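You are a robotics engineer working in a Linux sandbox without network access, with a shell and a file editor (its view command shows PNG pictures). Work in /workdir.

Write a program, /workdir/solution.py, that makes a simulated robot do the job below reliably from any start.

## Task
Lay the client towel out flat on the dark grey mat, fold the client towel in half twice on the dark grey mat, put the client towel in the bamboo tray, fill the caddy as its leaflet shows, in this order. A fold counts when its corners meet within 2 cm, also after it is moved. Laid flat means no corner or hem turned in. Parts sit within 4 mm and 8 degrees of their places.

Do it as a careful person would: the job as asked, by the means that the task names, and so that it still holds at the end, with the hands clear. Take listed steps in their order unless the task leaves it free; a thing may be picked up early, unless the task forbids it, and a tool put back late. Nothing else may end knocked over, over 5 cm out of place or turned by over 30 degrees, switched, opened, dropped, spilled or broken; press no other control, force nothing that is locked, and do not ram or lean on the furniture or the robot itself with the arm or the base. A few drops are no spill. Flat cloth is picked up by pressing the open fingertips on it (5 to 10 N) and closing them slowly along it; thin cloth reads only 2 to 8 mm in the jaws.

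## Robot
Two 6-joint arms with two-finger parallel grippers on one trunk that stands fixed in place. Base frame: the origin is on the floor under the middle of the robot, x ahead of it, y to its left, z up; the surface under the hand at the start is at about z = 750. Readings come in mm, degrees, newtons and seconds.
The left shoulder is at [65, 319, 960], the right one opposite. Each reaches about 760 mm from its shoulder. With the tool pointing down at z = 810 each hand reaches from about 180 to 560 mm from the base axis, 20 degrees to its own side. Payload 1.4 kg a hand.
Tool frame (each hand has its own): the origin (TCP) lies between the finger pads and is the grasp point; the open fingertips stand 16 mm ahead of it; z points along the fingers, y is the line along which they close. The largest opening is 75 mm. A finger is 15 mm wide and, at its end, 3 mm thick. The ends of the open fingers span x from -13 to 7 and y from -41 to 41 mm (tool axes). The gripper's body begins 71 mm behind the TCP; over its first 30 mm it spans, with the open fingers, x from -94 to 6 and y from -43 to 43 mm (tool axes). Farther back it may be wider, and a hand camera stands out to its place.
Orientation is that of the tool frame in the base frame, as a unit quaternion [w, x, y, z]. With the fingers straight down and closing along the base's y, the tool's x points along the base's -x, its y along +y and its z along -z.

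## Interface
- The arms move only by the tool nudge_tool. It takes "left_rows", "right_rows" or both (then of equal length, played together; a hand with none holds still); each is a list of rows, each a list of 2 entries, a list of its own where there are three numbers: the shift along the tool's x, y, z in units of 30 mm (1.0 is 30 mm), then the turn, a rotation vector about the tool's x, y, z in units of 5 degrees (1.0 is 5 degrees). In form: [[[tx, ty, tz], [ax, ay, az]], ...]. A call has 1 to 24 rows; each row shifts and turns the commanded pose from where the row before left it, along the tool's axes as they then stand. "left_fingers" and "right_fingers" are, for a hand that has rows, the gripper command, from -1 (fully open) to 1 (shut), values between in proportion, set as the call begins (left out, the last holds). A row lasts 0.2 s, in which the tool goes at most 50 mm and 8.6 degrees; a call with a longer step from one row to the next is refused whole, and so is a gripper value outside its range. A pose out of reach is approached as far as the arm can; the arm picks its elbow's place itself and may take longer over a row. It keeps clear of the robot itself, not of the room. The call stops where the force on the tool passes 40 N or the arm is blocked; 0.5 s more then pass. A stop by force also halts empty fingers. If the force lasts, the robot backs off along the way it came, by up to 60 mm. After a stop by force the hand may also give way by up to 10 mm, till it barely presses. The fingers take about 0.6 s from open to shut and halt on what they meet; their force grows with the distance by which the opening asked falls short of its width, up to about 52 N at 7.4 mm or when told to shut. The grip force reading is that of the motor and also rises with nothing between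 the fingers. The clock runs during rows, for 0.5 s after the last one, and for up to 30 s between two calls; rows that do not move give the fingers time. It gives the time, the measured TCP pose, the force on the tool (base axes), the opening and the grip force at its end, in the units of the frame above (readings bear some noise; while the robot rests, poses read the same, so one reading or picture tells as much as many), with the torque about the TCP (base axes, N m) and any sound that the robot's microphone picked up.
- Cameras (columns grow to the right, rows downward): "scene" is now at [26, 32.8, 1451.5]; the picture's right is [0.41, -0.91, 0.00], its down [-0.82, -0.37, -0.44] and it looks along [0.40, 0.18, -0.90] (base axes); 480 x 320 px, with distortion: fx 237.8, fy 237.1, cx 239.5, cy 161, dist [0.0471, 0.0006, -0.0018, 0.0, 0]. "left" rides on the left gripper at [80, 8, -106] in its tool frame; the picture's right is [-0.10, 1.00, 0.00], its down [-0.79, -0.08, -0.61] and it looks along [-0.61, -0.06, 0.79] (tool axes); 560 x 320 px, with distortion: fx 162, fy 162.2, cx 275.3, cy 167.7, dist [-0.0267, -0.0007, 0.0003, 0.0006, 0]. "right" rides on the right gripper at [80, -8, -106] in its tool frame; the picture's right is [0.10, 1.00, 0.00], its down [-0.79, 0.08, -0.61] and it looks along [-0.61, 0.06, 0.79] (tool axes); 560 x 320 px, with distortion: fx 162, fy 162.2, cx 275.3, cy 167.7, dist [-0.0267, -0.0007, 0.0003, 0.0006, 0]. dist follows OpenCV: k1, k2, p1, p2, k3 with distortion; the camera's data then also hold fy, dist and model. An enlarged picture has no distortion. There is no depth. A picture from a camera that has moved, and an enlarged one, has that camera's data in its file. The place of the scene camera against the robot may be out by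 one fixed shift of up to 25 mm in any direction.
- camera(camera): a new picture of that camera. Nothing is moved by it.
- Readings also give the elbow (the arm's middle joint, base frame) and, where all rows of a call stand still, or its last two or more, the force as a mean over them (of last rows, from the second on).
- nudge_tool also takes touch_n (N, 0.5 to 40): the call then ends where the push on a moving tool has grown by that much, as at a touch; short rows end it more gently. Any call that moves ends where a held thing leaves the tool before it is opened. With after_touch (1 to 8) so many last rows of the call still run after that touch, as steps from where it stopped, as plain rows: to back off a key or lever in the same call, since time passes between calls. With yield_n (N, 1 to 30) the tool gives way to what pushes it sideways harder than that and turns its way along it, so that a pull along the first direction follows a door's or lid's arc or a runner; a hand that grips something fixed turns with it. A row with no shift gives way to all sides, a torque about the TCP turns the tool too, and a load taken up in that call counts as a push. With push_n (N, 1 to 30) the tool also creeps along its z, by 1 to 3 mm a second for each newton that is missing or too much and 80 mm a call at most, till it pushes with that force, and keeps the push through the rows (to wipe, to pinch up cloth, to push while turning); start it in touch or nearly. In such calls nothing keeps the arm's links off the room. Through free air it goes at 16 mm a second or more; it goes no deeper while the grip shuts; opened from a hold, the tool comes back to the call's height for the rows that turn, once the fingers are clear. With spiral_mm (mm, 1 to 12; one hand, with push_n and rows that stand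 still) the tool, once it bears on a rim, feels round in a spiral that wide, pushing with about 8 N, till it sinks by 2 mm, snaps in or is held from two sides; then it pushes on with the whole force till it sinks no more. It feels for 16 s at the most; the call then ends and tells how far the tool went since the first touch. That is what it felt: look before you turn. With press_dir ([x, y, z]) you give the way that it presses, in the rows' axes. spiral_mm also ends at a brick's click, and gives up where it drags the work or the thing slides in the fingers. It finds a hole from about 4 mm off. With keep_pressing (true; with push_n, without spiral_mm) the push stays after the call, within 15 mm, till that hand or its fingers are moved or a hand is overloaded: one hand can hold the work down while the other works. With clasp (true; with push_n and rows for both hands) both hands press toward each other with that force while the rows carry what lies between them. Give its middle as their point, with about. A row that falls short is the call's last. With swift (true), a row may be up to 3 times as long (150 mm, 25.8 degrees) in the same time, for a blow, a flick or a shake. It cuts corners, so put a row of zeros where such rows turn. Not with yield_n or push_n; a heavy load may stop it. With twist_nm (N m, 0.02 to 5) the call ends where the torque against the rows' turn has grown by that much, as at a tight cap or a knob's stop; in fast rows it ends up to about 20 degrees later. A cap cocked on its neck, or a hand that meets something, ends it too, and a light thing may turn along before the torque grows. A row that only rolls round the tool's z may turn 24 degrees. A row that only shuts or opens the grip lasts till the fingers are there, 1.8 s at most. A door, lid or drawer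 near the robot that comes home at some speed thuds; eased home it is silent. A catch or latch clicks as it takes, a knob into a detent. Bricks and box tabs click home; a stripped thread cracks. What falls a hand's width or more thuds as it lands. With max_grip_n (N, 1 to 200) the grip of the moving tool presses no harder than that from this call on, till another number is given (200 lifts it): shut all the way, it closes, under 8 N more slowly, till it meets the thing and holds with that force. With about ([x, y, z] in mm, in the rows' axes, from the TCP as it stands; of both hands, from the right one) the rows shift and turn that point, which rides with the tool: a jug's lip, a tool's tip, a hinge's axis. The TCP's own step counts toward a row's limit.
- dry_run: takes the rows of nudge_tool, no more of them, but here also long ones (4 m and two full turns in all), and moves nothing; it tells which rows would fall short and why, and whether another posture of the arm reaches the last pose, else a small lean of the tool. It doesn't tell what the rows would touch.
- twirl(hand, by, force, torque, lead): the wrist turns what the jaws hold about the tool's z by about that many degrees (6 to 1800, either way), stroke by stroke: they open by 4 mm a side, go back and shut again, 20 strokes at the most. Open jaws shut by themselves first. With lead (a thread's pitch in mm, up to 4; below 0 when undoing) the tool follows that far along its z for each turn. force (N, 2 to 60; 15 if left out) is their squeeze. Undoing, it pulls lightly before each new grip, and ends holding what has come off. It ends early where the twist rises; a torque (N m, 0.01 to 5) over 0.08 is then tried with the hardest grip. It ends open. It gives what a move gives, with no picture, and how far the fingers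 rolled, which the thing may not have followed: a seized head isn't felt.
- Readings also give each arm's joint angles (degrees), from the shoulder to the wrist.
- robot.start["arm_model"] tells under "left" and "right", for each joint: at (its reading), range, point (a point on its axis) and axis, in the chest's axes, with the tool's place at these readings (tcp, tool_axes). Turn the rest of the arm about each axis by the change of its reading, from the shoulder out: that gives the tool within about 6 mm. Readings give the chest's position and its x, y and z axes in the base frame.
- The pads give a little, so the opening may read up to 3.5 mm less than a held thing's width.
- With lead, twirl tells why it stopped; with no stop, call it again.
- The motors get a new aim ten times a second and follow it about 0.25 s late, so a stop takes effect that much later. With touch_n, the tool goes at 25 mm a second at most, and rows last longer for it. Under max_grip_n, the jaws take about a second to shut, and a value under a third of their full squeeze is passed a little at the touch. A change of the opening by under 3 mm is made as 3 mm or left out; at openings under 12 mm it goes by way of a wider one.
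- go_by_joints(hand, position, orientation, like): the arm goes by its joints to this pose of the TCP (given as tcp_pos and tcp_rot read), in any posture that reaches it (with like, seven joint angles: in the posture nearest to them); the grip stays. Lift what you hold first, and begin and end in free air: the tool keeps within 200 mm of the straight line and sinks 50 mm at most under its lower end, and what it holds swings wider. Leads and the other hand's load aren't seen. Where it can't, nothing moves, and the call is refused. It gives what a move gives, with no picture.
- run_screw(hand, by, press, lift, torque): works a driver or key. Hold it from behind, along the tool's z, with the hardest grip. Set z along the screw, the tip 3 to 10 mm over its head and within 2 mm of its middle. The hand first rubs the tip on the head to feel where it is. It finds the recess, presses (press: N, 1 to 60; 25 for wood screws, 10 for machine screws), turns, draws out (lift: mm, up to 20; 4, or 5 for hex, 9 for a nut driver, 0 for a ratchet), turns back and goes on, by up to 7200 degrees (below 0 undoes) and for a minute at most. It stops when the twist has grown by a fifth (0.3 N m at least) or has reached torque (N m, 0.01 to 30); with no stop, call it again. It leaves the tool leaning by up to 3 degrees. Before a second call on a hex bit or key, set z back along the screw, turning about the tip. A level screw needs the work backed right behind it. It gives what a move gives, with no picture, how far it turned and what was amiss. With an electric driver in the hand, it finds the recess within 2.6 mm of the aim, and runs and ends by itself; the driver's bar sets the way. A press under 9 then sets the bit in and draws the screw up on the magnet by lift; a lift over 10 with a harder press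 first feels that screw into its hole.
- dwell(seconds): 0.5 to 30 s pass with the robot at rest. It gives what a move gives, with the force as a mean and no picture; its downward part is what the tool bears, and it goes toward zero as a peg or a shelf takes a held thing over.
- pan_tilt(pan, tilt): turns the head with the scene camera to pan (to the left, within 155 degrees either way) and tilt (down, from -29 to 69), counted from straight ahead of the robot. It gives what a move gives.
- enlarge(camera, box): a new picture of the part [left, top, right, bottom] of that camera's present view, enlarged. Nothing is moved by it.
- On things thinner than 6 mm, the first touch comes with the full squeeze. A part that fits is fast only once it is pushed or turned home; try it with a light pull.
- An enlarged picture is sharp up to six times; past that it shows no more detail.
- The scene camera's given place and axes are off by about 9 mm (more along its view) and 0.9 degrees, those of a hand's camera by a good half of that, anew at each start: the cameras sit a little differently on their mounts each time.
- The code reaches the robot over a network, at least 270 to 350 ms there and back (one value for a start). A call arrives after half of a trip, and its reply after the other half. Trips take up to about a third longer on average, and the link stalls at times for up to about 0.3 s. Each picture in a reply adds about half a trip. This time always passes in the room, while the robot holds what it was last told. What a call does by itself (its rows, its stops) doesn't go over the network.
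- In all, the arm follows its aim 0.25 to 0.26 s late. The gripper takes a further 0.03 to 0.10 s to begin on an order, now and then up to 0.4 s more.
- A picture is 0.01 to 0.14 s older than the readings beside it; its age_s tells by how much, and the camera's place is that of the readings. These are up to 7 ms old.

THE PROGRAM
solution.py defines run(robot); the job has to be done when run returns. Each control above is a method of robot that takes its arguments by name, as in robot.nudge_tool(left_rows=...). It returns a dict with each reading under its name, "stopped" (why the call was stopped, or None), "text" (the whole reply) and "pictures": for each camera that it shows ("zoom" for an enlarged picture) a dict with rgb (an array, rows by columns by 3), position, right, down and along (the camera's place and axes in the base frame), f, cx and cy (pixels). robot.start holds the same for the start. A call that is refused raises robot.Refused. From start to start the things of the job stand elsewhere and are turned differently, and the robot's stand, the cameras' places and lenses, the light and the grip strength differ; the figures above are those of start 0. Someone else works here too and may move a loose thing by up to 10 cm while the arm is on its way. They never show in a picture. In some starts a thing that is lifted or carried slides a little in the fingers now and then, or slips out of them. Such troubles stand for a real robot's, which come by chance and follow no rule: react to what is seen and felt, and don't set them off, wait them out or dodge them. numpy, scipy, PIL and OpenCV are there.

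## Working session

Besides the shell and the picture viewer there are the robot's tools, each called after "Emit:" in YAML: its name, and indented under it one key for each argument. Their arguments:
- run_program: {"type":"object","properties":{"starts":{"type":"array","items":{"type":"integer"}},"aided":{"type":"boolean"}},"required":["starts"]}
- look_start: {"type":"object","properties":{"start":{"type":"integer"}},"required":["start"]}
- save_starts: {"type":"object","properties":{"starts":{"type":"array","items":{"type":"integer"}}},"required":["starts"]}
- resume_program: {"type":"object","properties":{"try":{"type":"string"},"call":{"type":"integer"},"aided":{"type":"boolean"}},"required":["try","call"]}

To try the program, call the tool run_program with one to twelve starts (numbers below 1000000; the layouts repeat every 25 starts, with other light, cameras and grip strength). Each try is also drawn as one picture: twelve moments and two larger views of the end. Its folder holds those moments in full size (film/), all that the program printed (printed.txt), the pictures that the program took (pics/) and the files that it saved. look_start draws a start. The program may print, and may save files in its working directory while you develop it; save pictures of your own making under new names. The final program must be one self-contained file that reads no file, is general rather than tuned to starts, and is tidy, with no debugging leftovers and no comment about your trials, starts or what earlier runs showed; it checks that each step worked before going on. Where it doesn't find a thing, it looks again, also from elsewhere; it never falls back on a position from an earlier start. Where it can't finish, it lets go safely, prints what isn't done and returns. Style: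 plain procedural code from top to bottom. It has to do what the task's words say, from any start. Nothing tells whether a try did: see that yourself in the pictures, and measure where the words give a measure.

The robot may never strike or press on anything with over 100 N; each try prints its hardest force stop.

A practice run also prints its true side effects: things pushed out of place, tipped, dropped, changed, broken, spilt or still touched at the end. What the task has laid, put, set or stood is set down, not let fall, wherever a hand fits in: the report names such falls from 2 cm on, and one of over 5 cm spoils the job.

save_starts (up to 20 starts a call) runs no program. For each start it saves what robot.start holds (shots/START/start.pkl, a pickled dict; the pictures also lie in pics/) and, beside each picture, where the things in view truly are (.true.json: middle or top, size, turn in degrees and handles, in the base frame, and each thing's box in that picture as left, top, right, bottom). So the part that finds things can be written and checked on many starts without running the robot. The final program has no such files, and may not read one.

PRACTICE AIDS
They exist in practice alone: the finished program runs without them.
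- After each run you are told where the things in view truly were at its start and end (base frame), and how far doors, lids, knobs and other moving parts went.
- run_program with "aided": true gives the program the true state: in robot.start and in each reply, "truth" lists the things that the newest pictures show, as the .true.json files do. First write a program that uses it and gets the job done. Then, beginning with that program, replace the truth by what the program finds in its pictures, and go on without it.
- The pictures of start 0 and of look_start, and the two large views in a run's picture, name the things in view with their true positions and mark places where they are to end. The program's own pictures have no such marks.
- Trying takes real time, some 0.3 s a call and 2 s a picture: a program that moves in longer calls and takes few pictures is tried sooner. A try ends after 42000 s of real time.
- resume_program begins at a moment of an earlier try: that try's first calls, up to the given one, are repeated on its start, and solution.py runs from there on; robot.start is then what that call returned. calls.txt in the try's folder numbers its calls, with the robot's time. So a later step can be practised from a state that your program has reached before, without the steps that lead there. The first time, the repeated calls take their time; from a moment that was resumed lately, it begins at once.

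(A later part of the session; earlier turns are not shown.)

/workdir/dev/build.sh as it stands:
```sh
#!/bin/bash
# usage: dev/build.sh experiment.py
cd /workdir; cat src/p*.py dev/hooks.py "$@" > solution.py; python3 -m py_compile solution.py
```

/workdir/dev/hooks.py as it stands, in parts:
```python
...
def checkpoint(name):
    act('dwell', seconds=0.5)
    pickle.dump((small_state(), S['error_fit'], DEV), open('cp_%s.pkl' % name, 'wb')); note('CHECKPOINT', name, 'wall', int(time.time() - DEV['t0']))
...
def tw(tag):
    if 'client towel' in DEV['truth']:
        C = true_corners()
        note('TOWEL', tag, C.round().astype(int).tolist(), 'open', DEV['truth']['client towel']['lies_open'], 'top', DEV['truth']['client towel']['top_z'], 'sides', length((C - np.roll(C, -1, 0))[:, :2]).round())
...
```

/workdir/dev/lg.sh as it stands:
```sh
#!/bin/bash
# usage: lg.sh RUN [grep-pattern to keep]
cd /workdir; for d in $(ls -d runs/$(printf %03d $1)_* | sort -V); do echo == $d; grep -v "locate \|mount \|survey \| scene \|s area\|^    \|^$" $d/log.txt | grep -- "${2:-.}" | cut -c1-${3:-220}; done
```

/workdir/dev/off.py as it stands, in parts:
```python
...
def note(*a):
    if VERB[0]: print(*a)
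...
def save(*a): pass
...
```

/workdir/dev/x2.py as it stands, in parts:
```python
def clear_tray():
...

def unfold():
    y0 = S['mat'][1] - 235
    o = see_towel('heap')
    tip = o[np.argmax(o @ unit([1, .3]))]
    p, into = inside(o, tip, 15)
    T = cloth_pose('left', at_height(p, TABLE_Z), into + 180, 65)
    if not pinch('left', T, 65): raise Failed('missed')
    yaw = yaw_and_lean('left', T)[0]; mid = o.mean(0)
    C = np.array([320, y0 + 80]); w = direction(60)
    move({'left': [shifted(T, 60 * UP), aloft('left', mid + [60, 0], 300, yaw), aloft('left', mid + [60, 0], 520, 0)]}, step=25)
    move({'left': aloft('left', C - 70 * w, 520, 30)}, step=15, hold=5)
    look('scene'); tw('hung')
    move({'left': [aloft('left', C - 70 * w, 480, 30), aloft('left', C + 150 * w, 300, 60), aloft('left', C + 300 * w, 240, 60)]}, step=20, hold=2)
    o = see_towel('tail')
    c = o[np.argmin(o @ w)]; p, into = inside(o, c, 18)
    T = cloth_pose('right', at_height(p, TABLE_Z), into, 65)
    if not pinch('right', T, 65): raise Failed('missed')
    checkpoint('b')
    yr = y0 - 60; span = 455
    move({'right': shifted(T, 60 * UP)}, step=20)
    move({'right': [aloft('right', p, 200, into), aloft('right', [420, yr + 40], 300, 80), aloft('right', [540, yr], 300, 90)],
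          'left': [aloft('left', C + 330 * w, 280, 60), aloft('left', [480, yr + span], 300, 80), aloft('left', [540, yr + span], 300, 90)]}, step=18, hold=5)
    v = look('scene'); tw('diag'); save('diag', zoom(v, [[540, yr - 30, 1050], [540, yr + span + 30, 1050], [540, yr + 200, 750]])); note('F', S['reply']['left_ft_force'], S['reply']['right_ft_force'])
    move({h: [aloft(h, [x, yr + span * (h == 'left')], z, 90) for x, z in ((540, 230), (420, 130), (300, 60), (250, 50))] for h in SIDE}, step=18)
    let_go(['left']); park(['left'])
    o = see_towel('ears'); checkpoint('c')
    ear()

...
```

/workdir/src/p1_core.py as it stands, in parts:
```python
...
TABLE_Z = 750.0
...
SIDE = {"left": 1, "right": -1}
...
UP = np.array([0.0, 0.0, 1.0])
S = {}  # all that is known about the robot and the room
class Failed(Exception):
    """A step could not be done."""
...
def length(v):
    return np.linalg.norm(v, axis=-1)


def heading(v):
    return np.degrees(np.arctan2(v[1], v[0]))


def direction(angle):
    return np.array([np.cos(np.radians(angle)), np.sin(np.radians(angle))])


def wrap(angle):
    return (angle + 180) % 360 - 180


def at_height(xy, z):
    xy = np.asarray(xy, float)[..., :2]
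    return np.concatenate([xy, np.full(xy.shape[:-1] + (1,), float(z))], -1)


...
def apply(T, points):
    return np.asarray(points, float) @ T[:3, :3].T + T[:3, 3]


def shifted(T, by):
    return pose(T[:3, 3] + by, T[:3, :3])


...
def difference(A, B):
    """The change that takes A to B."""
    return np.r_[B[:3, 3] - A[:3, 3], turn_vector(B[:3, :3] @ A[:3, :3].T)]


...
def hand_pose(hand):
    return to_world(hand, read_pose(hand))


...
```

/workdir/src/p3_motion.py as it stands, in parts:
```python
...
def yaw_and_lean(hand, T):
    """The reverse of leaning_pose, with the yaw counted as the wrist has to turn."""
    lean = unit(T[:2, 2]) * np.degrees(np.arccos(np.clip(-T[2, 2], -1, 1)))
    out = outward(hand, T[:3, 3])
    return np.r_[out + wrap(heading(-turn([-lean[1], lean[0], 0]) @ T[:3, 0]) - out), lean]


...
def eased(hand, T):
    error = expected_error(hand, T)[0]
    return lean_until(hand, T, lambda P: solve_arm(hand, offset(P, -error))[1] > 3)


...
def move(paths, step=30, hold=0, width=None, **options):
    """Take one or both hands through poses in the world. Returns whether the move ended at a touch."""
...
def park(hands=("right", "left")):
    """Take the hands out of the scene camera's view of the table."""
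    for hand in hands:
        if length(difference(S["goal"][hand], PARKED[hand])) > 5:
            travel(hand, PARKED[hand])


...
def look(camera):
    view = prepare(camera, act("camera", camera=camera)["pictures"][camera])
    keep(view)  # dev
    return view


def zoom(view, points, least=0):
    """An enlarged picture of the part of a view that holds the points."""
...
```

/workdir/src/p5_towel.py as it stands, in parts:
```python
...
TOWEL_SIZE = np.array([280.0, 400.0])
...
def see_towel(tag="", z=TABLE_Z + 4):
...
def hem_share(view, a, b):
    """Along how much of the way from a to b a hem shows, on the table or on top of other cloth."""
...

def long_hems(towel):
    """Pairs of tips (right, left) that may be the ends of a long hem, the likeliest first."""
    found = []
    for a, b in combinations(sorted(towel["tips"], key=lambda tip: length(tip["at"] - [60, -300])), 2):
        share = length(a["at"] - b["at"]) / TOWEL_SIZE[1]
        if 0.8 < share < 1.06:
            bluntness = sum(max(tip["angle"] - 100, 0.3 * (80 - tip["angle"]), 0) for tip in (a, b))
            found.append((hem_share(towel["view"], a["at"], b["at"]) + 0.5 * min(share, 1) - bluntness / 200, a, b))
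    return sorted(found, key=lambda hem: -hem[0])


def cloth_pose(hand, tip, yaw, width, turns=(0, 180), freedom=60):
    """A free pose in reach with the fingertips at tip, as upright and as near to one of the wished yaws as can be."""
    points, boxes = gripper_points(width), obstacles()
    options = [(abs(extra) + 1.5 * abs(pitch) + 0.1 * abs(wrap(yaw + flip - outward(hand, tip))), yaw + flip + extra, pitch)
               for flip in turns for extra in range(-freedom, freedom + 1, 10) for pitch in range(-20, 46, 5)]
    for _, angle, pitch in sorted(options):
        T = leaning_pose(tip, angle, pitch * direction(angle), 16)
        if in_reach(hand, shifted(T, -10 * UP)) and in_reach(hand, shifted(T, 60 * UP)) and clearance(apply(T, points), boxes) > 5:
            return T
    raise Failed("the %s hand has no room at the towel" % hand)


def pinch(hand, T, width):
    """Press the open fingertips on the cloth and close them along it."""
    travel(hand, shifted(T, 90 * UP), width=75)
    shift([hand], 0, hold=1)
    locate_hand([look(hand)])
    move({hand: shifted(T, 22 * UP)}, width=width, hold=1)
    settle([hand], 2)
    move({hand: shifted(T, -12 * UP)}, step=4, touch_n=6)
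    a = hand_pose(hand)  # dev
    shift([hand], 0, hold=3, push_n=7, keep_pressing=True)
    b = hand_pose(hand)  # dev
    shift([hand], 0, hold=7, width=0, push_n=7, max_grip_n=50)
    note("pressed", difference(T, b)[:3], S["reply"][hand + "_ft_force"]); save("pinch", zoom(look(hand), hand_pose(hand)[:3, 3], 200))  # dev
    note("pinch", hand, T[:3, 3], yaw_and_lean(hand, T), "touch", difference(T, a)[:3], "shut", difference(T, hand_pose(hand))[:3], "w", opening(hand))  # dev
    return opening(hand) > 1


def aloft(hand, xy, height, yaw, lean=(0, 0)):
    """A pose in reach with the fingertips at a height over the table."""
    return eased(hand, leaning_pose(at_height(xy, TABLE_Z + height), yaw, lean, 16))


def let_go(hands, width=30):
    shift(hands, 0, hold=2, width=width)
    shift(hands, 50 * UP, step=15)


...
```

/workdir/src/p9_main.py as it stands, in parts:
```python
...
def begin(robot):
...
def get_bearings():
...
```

View /workdir/my/a.png

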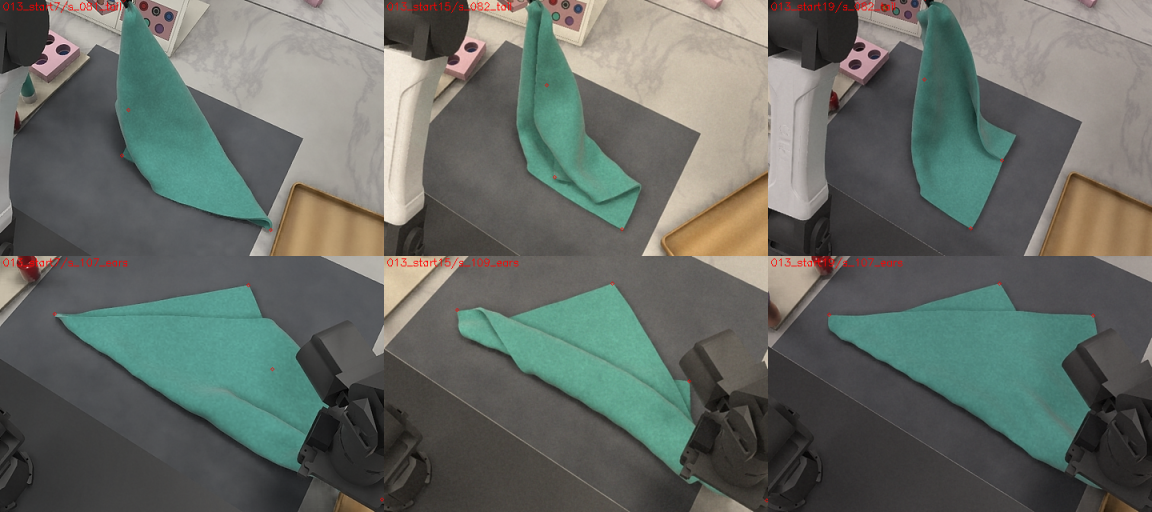

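```bash
cd /workdir && python3 - <<'E'
p='src/p5_towel.py'; s=open(p).read()
a=s.index('def long_hems'); b=s.index('def cloth_pose')
s=s[:a]+'''def free_hems(towel):
    """Pairs of tips (right, left) with a hem lying free between them, the longest and surest first."""
    found = []
    for a, b in combinations(sorted(towel["tips"], key=lambda tip: length(tip["at"] - [60, -300])), 2):
        share = length(a["at"] - b["at"]) / TOWEL_SIZE[1]
        if 0.45 < share < 1.05:
            oddness = sorted(max(tip["angle"] - 103, 80 - tip["angle"], 0) for tip in (a, b))
            found.append((2 * hem_share(towel["view"], a["at"], b["at"]) + min(share, 0.95) - oddness[0] / 60 - oddness[1] / 300, a, b))
    return sorted(found, key=lambda hem: -hem[0])


'''+s[b:]
s=s.replace('''    note("pressed", difference(T, b)[:3], S["reply"][hand + "_ft_force"]); save("pinch", zoom(look(hand), hand_pose(hand)[:3, 3], 200))  # dev
''','').replace(", max_grip_n=50","").replace("    b = hand_pose(hand)  # dev\n","").replace("    a = hand_pose(hand)  # dev\n","").replace(''' "touch", difference(T, a)[:3],''','')
open(p,'w').write(s)
s=open('dev/x2.py').read()
open('dev/x4.py','w').write(s[:s.index('def unfold')]+'''
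def take_tip(hand, tip, turns=(0, 180)):
    T = cloth_pose(hand, at_height(tip['at'] + 20 * direction(tip['inward']), TABLE_Z), tip['inward'], 70, turns, 90)
    if not pinch(hand, T, 70): raise Failed('missed')
    return T

def by_diagonal(towel):
    y0 = S['mat'][1] - 235; o = towel['outline']; mid = o.mean(0)
    T = take_tip('left', max(towel['tips'], key=lambda t: length(t['at'] - mid) + 0.5 * (t['at'] @ [1, .3]) - t['angle']))
    yaw = yaw_and_lean('left', T)[0]
    C = np.array([340, y0 + 70]); w = direction(60)
    move({'left': [eased('left', shifted(T, 60 * UP)), aloft('left', mid + [60, 0], 300, yaw), aloft('left', mid + [60, 0], 510, 0)]}, step=25)
    move({'left': aloft('left', C - 70 * w, 510, 30)}, step=15, hold=5)
    move({'left': [aloft('left', C - 70 * w, 460, 30), aloft('left', C + 150 * w, 300, 60), aloft('left', C + 320 * w, 220, 60)]}, step=20, hold=2)
    towel = see_towel('tail')
    T = take_tip('right', min(towel['tips'], key=lambda t: t['at'] @ w))
    yr = y0 - 15; span = 455; p = T[:2, 3]
    move({'right': shifted(T, 60 * UP)}, step=20)
    move({'right': [aloft('right', p, 200, 60), aloft('right', [420, yr + 40], 300, 80), aloft('right', [600, yr], 300, 90)],
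          'left': [aloft('left', C + 330 * w, 280, 60), aloft('left', [480, yr + span - 20], 300, 80), aloft('left', [540, yr + span], 300, 90)]}, step=18, hold=5)
    look('scene'); tw('diag')
    move({h: [aloft(h, [x + 60 * (h == 'right'), y + span * (h == 'left')], z, 90) for x, y, z in ((540, yr, 230), (420, yr, 140), (300, yr, 50), (250, yr - 15 * SIDE[h] + 10, 10))] for h in SIDE}, step=18)
    let_go(list(SIDE))

def by_hem(a, b):
    y0 = S['mat'][1] - 235
    grips = {h: take_tip(h, t) for h, t in (('right', a), ('left', b))}
    L = length(a['at'] - b['at']); long = L > 320
    tips = {h: apply(hand_pose(h), [0, 0, 16])[:2] for h in SIDE}
    now = length(tips['left'] - tips['right']); span = 376 if L > 365 else now + 5
    d = 280 if long else 400; xe = 235 if long else 220; x0 = min(xe + d + 80, 650)
    was = heading(tips['left'] - tips['right']); m0 = (tips['left'] + tips['right']) / 2; m1 = np.array([x0, y0 + 22 + span / 2])
    note('hem', L, now, span, was)
    move({h: eased(h, shifted(grips[h], 60 * UP)) for h in SIDE}, step=20)
    path = {h: [] for h in SIDE}
    for s, z, sp in ((0, 200, now), (0, d + 40, span), (.33, d + 50, span), (.67, d + 50, span), (1, d + 30, span)):
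        for h in SIDE:
            ang = was + s * wrap(90 - was); yaw = yaw_and_lean(h, grips[h])[0]
            path[h].append(aloft(h, m0 + s * (m1 - m0) + SIDE[h] * sp / 2 * direction(ang), z, yaw + s * (90 - yaw)))
    move(path, step=20, hold=5)
    v = look('scene'); tw('sheet'); save('sheet', zoom(v, [[x0, y0 - 30, 800 + d], [x0, y0 + span + 60, 800 + d], [x0, y0 + 200, 750]])); note('F', S['reply']['left_ft_force'], S['reply']['right_ft_force'])
    move({h: [aloft(h, [x, m1[1] + SIDE[h] * span / 2], z, 90, (0, 20 * (h == 'left'))) for x, z in ((x0 - 20, d - 55), (xe + d - 40, d - 70), (xe + 70, 40), (xe + 20, 15), (xe, 8))] for h in SIDE}, step=20)
    let_go(list(SIDE), 45)

def unfold():
    last = None
    for k in range(5):
        park(); towel = see_towel('state'); checkpoint('u%d' % k)
        if towel['share'] > .96 or k == 4: return
        hems = free_hems(towel); note('hems', [(round(s, 2), a['at'].round(), b['at'].round()) for s, a, b in hems[:3]])
        if towel['share'] > .35 and hems and hems[0][0] > 2.0: by_hem(*hems[0][1:])
        else: by_diagonal(towel)

def run(robot):
    begin(robot)
    try:
        get_bearings(); clear_tray(); unfold()
    except Exception:
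        note(traceback.format_exc()[-400:])
''')
E
dev/build.sh dev/x4.py
```

```text
(no output)
```

Emit:
run_program:
  starts: [7,11,12,19,20,22]
  aided: true

```text
start 7: the program ran to its end; ended at 185 s after 95 calls; force stops 1, the hardest at 49 N; side effects: mc colour is still touched; client towel is still touched; picture: runs/014_start7/film.png
truly, at the start (base frame, mm): client towel middle [303.0, 175.0, 779.0], its own corners [[186.0, 153.0, 753.0], [329.0, 190.0, 753.0], [443.0, 201.0, 753.0], [196.0, 166.0, 789.0]], 19% lying open; dark grey mat top [380.0, 250.0, 750.0], turned -90.0 degrees; bamboo tray top [349.0, -90.0, 754.0], turned -85.0 degrees; manicure caddy middle [488.0, 588.0, 770.0], turned -97.0 degrees; base coat bottle middle [385.0, 559.0, 797.0], turned 157.0 degrees; cherry polish bottle middle [313.0, 498.0, 797.0], turned 143.0 degrees; top coat bottle middle [311.0, 659.0, 797.0], turned -167.0 degrees; nail prep bottle middle [299.0, 568.0, 797.0], turned 167.0 degrees; small oil bottle middle [228.0, 609.0, 797.0], turned -3.0 degrees; hand cream tube middle [379.0, 512.0, 800.0], turned 168.0 degrees; nail dusting brush middle [385.0, 728.0, 765.0], turned -1.0 degrees; bamboo tray middle [349.0, -90.0, 760.0], turned -85.0 degrees; caddy board middle [383.0, 586.0, 754.0], turned -96.0 degrees
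truly, at the end (base frame, mm): client towel middle [341.0, 233.0, 766.0], its own corners [[343.0, 6.0, 785.0], [466.0, 352.0, 753.0], [324.0, 428.0, 771.0], [331.0, 66.0, 782.0]], 40% lying open; dark grey mat top [380.0, 250.0, 750.0], turned -90.0 degrees; bamboo tray top [348.0, -123.0, 754.0], turned -85.0 degrees; manicure caddy middle [488.0, 588.0, 770.0], turned -97.0 degrees; base coat bottle middle [385.0, 560.0, 797.0], turned 157.0 degrees; cherry polish bottle middle [313.0, 501.0, 797.0], turned 143.0 degrees; top coat bottle middle [311.0, 659.0, 797.0], turned -167.0 degrees; nail prep bottle middle [299.0, 568.0, 797.0], turned 167.0 degrees; small oil bottle middle [228.0, 609.0, 797.0], turned -3.0 degrees; hand cream tube middle [379.0, 512.0, 800.0], turned 168.0 degrees; bamboo tray middle [348.0, -123.0, 760.0], turned -85.0 degrees; caddy board middle [383.0, 586.0, 754.0], turned -96.0 degrees; caddy leaflet middle [720.0, 534.0, 883.0], turned -91.0 degrees

start 11: the program ran to its end; ended at 195 s after 106 calls; force stops 0; side effects: none; picture: runs/014_start11/film.png
truly, at the start (base frame, mm): client towel middle [336.0, 267.0, 773.0], its own corners [[235.0, 224.0, 753.0], [353.0, 299.0, 753.0], [475.0, 340.0, 753.0], [238.0, 235.0, 786.0]], 25% lying open; dark grey mat top [380.0, 300.0, 750.0], turned -90.0 degrees; bamboo tray top [380.0, -50.0, 754.0], turned -101.0 degrees; manicure caddy middle [470.0, 637.0, 770.0], turned 109.0 degrees; base coat bottle middle [207.0, 730.0, 797.0], turned -1.0 degrees; cherry polish bottle middle [318.0, 572.0, 797.0], turned -24.0 degrees; top coat bottle middle [244.0, 645.0, 797.0], turned 171.0 degrees; nail prep bottle middle [287.0, 755.0, 797.0], turned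 123.0 degrees; small oil bottle middle [329.0, 659.0, 797.0], turned -130.0 degrees; hand cream tube middle [268.0, 699.0, 800.0], turned 28.0 degrees; nail dusting brush middle [360.0, 739.0, 796.0], turned -169.0 degrees; bamboo tray middle [380.0, -50.0, 760.0], turned -101.0 degrees; caddy board middle [376.0, 678.0, 754.0], turned -81.0 degrees
truly, at the end (base frame, mm): client towel middle [360.0, 287.0, 756.0], its own corners [[302.0, 46.0, 765.0], [483.0, 378.0, 756.0], [237.0, 512.0, 766.0], [521.0, 238.0, 753.0]], 56% lying open; dark grey mat top [380.0, 300.0, 750.0], turned -90.0 degrees; bamboo tray top [383.0, -87.0, 754.0], turned -102.0 degrees; manicure caddy middle [470.0, 637.0, 770.0], turned 109.0 degrees; base coat bottle middle [207.0, 730.0, 797.0], turned -1.0 degrees; cherry polish bottle middle [318.0, 572.0, 797.0], turned -24.0 degrees; top coat bottle middle [244.0, 645.0, 797.0], turned 171.0 degrees; nail prep bottle middle [287.0, 755.0, 797.0], turned 123.0 degrees; small oil bottle middle [329.0, 659.0, 797.0], turned -130.0 degrees; hand cream tube middle [268.0, 699.0, 800.0], turned 28.0 degrees; nail dusting brush middle [360.0, 739.0, 796.0], turned -169.0 degrees; bamboo tray middle [383.0, -87.0, 760.0], turned -102.0 degrees; caddy board middle [376.0, 678.0, 754.0], turned -81.0 degrees

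start 12: the program ran to its end; ended at 293 s after 152 calls; force stops 0; side effects: mc brush on the floor; client towel is still touched; picture: runs/014_start12/film.png
truly, at the start (base frame, mm): client towel middle [362.0, 184.0, 778.0], its own corners [[267.0, 137.0, 753.0], [385.0, 210.0, 753.0], [495.0, 238.0, 753.0], [261.0, 160.0, 783.0]], 18% lying open; dark grey mat top [380.0, 250.0, 750.0], turned -90.0 degrees; bamboo tray top [372.0, -99.0, 754.0], turned -91.0 degrees; manicure caddy middle [467.0, 580.0, 770.0], turned -93.0 degrees; base coat bottle middle [236.0, 630.0, 797.0], turned -107.0 degrees; cherry polish bottle middle [374.0, 545.0, 797.0], turned 40.0 degrees; top coat bottle middle [338.0, 752.0, 764.0], turned -3.0 degrees; nail prep bottle middle [325.0, 620.0, 797.0], turned 134.0 degrees; small oil bottle middle [235.0, 497.0, 797.0], turned 18.0 degrees; hand cream tube middle [229.0, 578.0, 800.0], turned 125.0 degrees; nail dusting brush middle [295.0, 536.0, 796.0], turned -101.0 degrees; bamboo tray middle [372.0, -99.0, 760.0], turned -91.0 degrees; caddy board middle [367.0, 585.0, 754.0], turned -93.0 degrees
truly, at the end (base frame, mm): client towel middle [441.0, 62.0, 766.0], its own corners [[511.0, 69.0, 775.0], [519.0, 207.0, 756.0], [570.0, 188.0, 758.0], [283.0, 60.0, 765.0]], 39% lying open; dark grey mat top [380.0, 250.0, 750.0], turned -90.0 degrees; bamboo tray top [374.0, -111.0, 754.0], turned -92.0 degrees; manicure caddy middle [467.0, 580.0, 770.0], turned -93.0 degrees; base coat bottle middle [236.0, 630.0, 797.0], turned -107.0 degrees; cherry polish bottle middle [374.0, 545.0, 797.0], turned 40.0 degrees; top coat bottle middle [338.0, 752.0, 764.0], turned -3.0 degrees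; nail prep bottle middle [325.0, 620.0, 797.0], turned 134.0 degrees; small oil bottle middle [165.0, 460.0, 764.0], turned -102.0 degrees; hand cream tube middle [229.0, 578.0, 800.0], turned 125.0 degrees; nail dusting brush middle [32.0, 705.0, 73.0], turned -110.0 degrees; bamboo tray middle [374.0, -111.0, 760.0], turned -92.0 degrees; caddy board middle [367.0, 585.0, 754.0], turned -93.0 degrees

start 19: the program ran to its end; ended at 167 s after 91 calls; force stops 1, the hardest at 54 N; side effects: towel tray was pushed out of place; mc colour is still touched; client towel is still touched; picture: runs/014_start19/film.png
truly, at the start (base frame, mm): client towel middle [301.0, 191.0, 779.0], its own corners [[218.0, 129.0, 753.0], [320.0, 218.0, 753.0], [421.0, 263.0, 753.0], [203.0, 151.0, 786.0]], 18% lying open; dark grey mat top [380.0, 250.0, 750.0], turned -90.0 degrees; bamboo tray top [317.0, -33.0, 754.0], turned -87.0 degrees; manicure caddy middle [462.0, 565.0, 770.0], turned -92.0 degrees; base coat bottle middle [234.0, 579.0, 797.0], turned 126.0 degrees; cherry polish bottle middle [332.0, 500.0, 797.0], turned 130.0 degrees; top coat bottle middle [462.0, 762.0, 764.0], turned -179.0 degrees; nail prep bottle middle [321.0, 690.0, 797.0], turned 47.0 degrees; small oil bottle middle [210.0, 632.0, 797.0], turned -153.0 degrees; hand cream tube middle [360.0, 575.0, 800.0], turned 8.0 degrees; nail dusting brush middle [219.0, 511.0, 796.0], turned -141.0 degrees; bamboo tray middle [317.0, -33.0, 760.0], turned -87.0 degrees; caddy board middle [366.0, 600.0, 754.0], turned -88.0 degrees
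truly, at the end (base frame, mm): client towel middle [355.0, 232.0, 769.0], its own corners [[333.0, 8.0, 783.0], [512.0, 324.0, 753.0], [323.0, 475.0, 796.0], [355.0, 153.0, 752.0]], 43% lying open; dark grey mat top [380.0, 250.0, 750.0], turned -90.0 degrees; bamboo tray top [315.0, -113.0, 754.0], turned -88.0 degrees; manicure caddy middle [462.0, 565.0, 770.0], turned -92.0 degrees; base coat bottle middle [234.0, 579.0, 797.0], turned 126.0 degrees; cherry polish bottle middle [332.0, 501.0, 797.0], turned 131.0 degrees; top coat bottle middle [462.0, 762.0, 764.0], turned -179.0 degrees; nail prep bottle middle [321.0, 690.0, 797.0], turned 47.0 degrees; hand cream tube middle [360.0, 575.0, 800.0], turned 8.0 degrees; nail dusting brush middle [219.0, 511.0, 796.0], turned -141.0 degrees; bamboo tray middle [315.0, -113.0, 760.0], turned -88.0 degrees; caddy board middle [366.0, 600.0, 754.0], turned -88.0 degrees; caddy leaflet middle [673.0, 665.0, 883.0], turned -82.0 degrees

start 20: the program ran to its end; ended at 260 s after 122 calls; force stops 0; side effects: none; picture: runs/014_start20/film.png
truly, at the start (base frame, mm): client towel middle [380.0, 177.0, 778.0], its own corners [[292.0, 121.0, 753.0], [401.0, 203.0, 753.0], [511.0, 242.0, 753.0], [286.0, 131.0, 779.0]], 19% lying open; dark grey mat top [380.0, 250.0, 750.0], turned -90.0 degrees; bamboo tray top [347.0, -139.0, 754.0], turned -96.0 degrees; manicure caddy middle [477.0, 604.0, 770.0], turned -96.0 degrees; base coat bottle middle [240.0, 645.0, 797.0], turned -85.0 degrees; cherry polish bottle middle [379.0, 538.0, 797.0], turned 89.0 degrees; top coat bottle middle [379.0, 666.0, 797.0], turned 25.0 degrees; nail prep bottle middle [328.0, 703.0, 797.0],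 turned 94.0 degrees; small oil bottle middle [265.0, 553.0, 797.0], turned 9.0 degrees; hand cream tube middle [255.0, 696.0, 800.0], turned 39.0 degrees; nail dusting brush middle [311.0, 605.0, 796.0], turned 144.0 degrees; bamboo tray middle [347.0, -139.0, 760.0], turned -96.0 degrees; caddy board middle [377.0, 614.0, 754.0], turned -96.0 degrees
truly, at the end (base frame, mm): client towel middle [374.0, 139.0, 753.0], its own corners [[169.0, 14.0, 753.0], [542.0, -28.0, 757.0], [582.0, 263.0, 753.0], [201.0, 299.0, 764.0]], 96% lying open; dark grey mat top [380.0, 250.0, 750.0], turned -90.0 degrees; bamboo tray top [347.0, -139.0, 754.0], turned -96.0 degrees; manicure caddy middle [477.0, 604.0, 770.0], turned -96.0 degrees; base coat bottle middle [240.0, 645.0, 797.0], turned -85.0 degrees; cherry polish bottle middle [379.0, 538.0, 797.0], turned 89.0 degrees; top coat bottle middle [379.0, 666.0, 797.0], turned 25.0 degrees; nail prep bottle middle [328.0, 703.0, 797.0], turned 94.0 degrees; small oil bottle middle [265.0, 553.0, 797.0], turned 9.0 degrees; hand cream tube middle [255.0, 696.0, 800.0], turned 39.0 degrees; nail dusting brush middle [311.0, 605.0, 796.0], turned 144.0 degrees; bamboo tray middle [347.0, -139.0, 760.0], turned -96.0 degrees; caddy board middle [377.0, 614.0, 754.0], turned -96.0 degrees

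start 22: the program ran to its end; ended at 180 s after 93 calls; force stops 1, the hardest at 48 N; side effects: mc oil is still touched; client towel is still touched; mc oil does not stay where it was left; picture: runs/014_start22/film.png
truly, at the start (base frame, mm): client towel middle [332.0, 229.0, 778.0], its own corners [[248.0, 168.0, 753.0], [351.0, 255.0, 753.0], [456.0, 310.0, 753.0], [235.0, 191.0, 777.0]], 18% lying open; dark grey mat top [380.0, 250.0, 750.0], turned -90.0 degrees; bamboo tray top [396.0, -75.0, 754.0], turned -96.0 degrees; manicure caddy middle [455.0, 600.0, 770.0], turned -90.0 degrees; base coat bottle middle [228.0, 625.0, 797.0], turned 95.0 degrees; cherry polish bottle middle [345.0, 534.0, 797.0], turned -90.0 degrees; top coat bottle middle [275.0, 648.0, 797.0], turned -91.0 degrees; nail prep bottle middle [354.0, 627.0, 797.0], turned -71.0 degrees; small oil bottle middle [297.0, 516.0, 797.0], turned -45.0 degrees; hand cream tube middle [196.0, 677.0, 800.0], turned -159.0 degrees; nail dusting brush middle [206.0, 462.0, 765.0], turned 0.0 degrees; bamboo tray middle [396.0, -75.0, 760.0], turned -96.0 degrees; caddy board middle [355.0, 600.0, 754.0], turned -90.0 degrees
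truly, at the end (base frame, mm): client towel middle [350.0, 247.0, 760.0], its own corners [[321.0, 4.0, 766.0], [484.0, 341.0, 753.0], [297.0, 480.0, 782.0], [493.0, 199.0, 754.0]], 52% lying open; dark grey mat top [380.0, 250.0, 750.0], turned -90.0 degrees; bamboo tray top [396.0, -119.0, 754.0], turned -96.0 degrees; manicure caddy middle [455.0, 600.0, 770.0], turned -90.0 degrees; base coat bottle middle [228.0, 625.0, 797.0], turned 95.0 degrees; cherry polish bottle middle [345.0, 534.0, 797.0], turned -90.0 degrees; top coat bottle middle [275.0, 648.0, 797.0], turned -91.0 degrees; nail prep bottle middle [354.0, 627.0, 797.0], turned -71.0 degrees; small oil bottle middle [299.0, 522.0, 798.0], turned -43.0 degrees; nail dusting brush middle [206.0, 462.0, 765.0], turned 0.0 degrees; caddy board middle [355.0, 600.0, 754.0], turned -90.0 degrees; bamboo tray middle [396.0, -119.0, 760.0], turned -96.0 degrees
```

```bash
cd /workdir; dev/lg.sh 14 "L state\|Fail\|STOP\|Error\|CHECK" | grep -v "open 0.1\|T u0"; cat > dev/grid.py <<'E'
import sys,glob,cv2,numpy as np,os
run=int(sys.argv[1]); sc=float(sys.argv[2]); tags=sys.argv[3].split(','); skip=int(sys.argv[4]) if len(sys.argv)>4 else 0
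if os.path.exists('my/a.png'): os.remove('my/a.png')
R=[]
for d in sorted(glob.glob('runs/%03d_*'%run),key=lambda d:int(d.split('start')[1])):
    if len(sys.argv)>5 and d.split('start')[1] not in sys.argv[5].split(','): continue
    F=sorted((f for f in glob.glob(d+'/s_*.png') if os.path.basename(f).split('_',2)[2][:-4] in tags),key=lambda f:int(os.path.basename(f).split('_')[1]))[skip:]; row=[]
    for f in F:
        m=cv2.resize(cv2.imread(f),(int(480*sc),int(320*sc)),interpolation=cv2.INTER_AREA); cv2.putText(m,d.split('start')[1]+' '+os.path.basename(f)[2:-4],(2,11),0,.4,(0,0,255)); row.append(m)
    if row: R.append(row)
n=max(map(len,R)); Z=R[0][0]*0; R=[np.hstack(r+[Z]*(n-len(r))) for r in R]
k=max(1,1900//R[0].shape[1]); k=min(k,len(R)); R+=[R[0]*0]*(-len(R)%k)
cv2.imwrite('my/a.png',np.vstack([np.hstack(R[i:i+k]) for i in range(0,len(R),k)]))
E
python3 dev/grid.py 14 .52 state,sheet 1
```

```text
== runs/014_start7
95|185s STOP stopped in row 2 (left hand): the force on the tool passed its limit at 49 N (the readings are from after the stop); the commanded pose is now the measured one
<run_path>.Failed: a move was stopped: stopped in row 2 (left hand): the force on the tool passed its limit at 49 N (the readings are from after the stop); the commanded pose is now the measured one
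== runs/014_start11
63|98s TOWEL state [[241, 214, 753], [360, 286, 753], [483, 325, 753], [244, 224, 786]] open 0.25 top 816.0 sides [140. 129. 259.  11.]
105|192s TOWEL state [[305, 34, 765], [491, 363, 756], [248, 501, 766], [527, 223, 753]] open 0.56 top 773.0 sides [378. 280. 395. 291.]
106|195s CHECKPOINT u1 wall 378
<run_path>.Failed: the right hand has no room at the towel
== runs/014_start12
106|197s TOWEL state [[296, 15, 760], [440, 351, 757], [224, 451, 753], [495, 221, 753]] open 0.48 top 781.0 sides [366. 238. 355. 287.]
107|200s CHECKPOINT u1 wall 447
140|269s TOWEL state [[521, 59, 772], [528, 200, 756], [592, 170, 756], [297, 54, 759]] open 0.4 top 794.0 sides [141.  70. 317. 224.]
141|272s CHECKPOINT u2 wall 656
152|292s STOP stopped in row 1 (left hand): the held thing left the tool; the commanded pose is now the measured one
<run_path>.Failed: a move was stopped: stopped in row 1 (left hand): the held thing left the tool; the commanded pose is now the measured one
== runs/014_start19
91|167s STOP stopped in row 2 (left hand): the force on the tool passed its limit at 54 N (the readings are from after the stop); the commanded pose is now the measured one
<run_path>.Failed: a move was stopped: stopped in row 2 (left hand): the force on the tool passed its limit at 54 N (the readings are from after the stop); the commanded pose is now the measured one
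== runs/014_start20
87|177s TOWEL state [[297, 4, 753], [477, 340, 757], [235, 425, 770], [498, 192, 753]] open 0.51 top 780.0 sides [381. 257. 351. 275.]
88|180s CHECKPOINT u1 wall 433
121|257s TOWEL state [[171, -4, 753], [545, -39, 757], [580, 253, 753], [198, 282, 764]] open 0.96 top 764.0 sides [375. 294. 383. 287.]
122|260s CHECKPOINT u2 wall 642
== runs/014_start22
93|180s STOP stopped in row 3 (left hand): the force on the tool passed its limit at 48 N (the readings are from after the stop); the commanded pose is now the measured one
<run_path>.Failed: a move was stopped: stopped in row 3 (left hand): the force on the tool passed its limit at 48 N (the readings are from after the stop); the commanded pose is now the measured one
```

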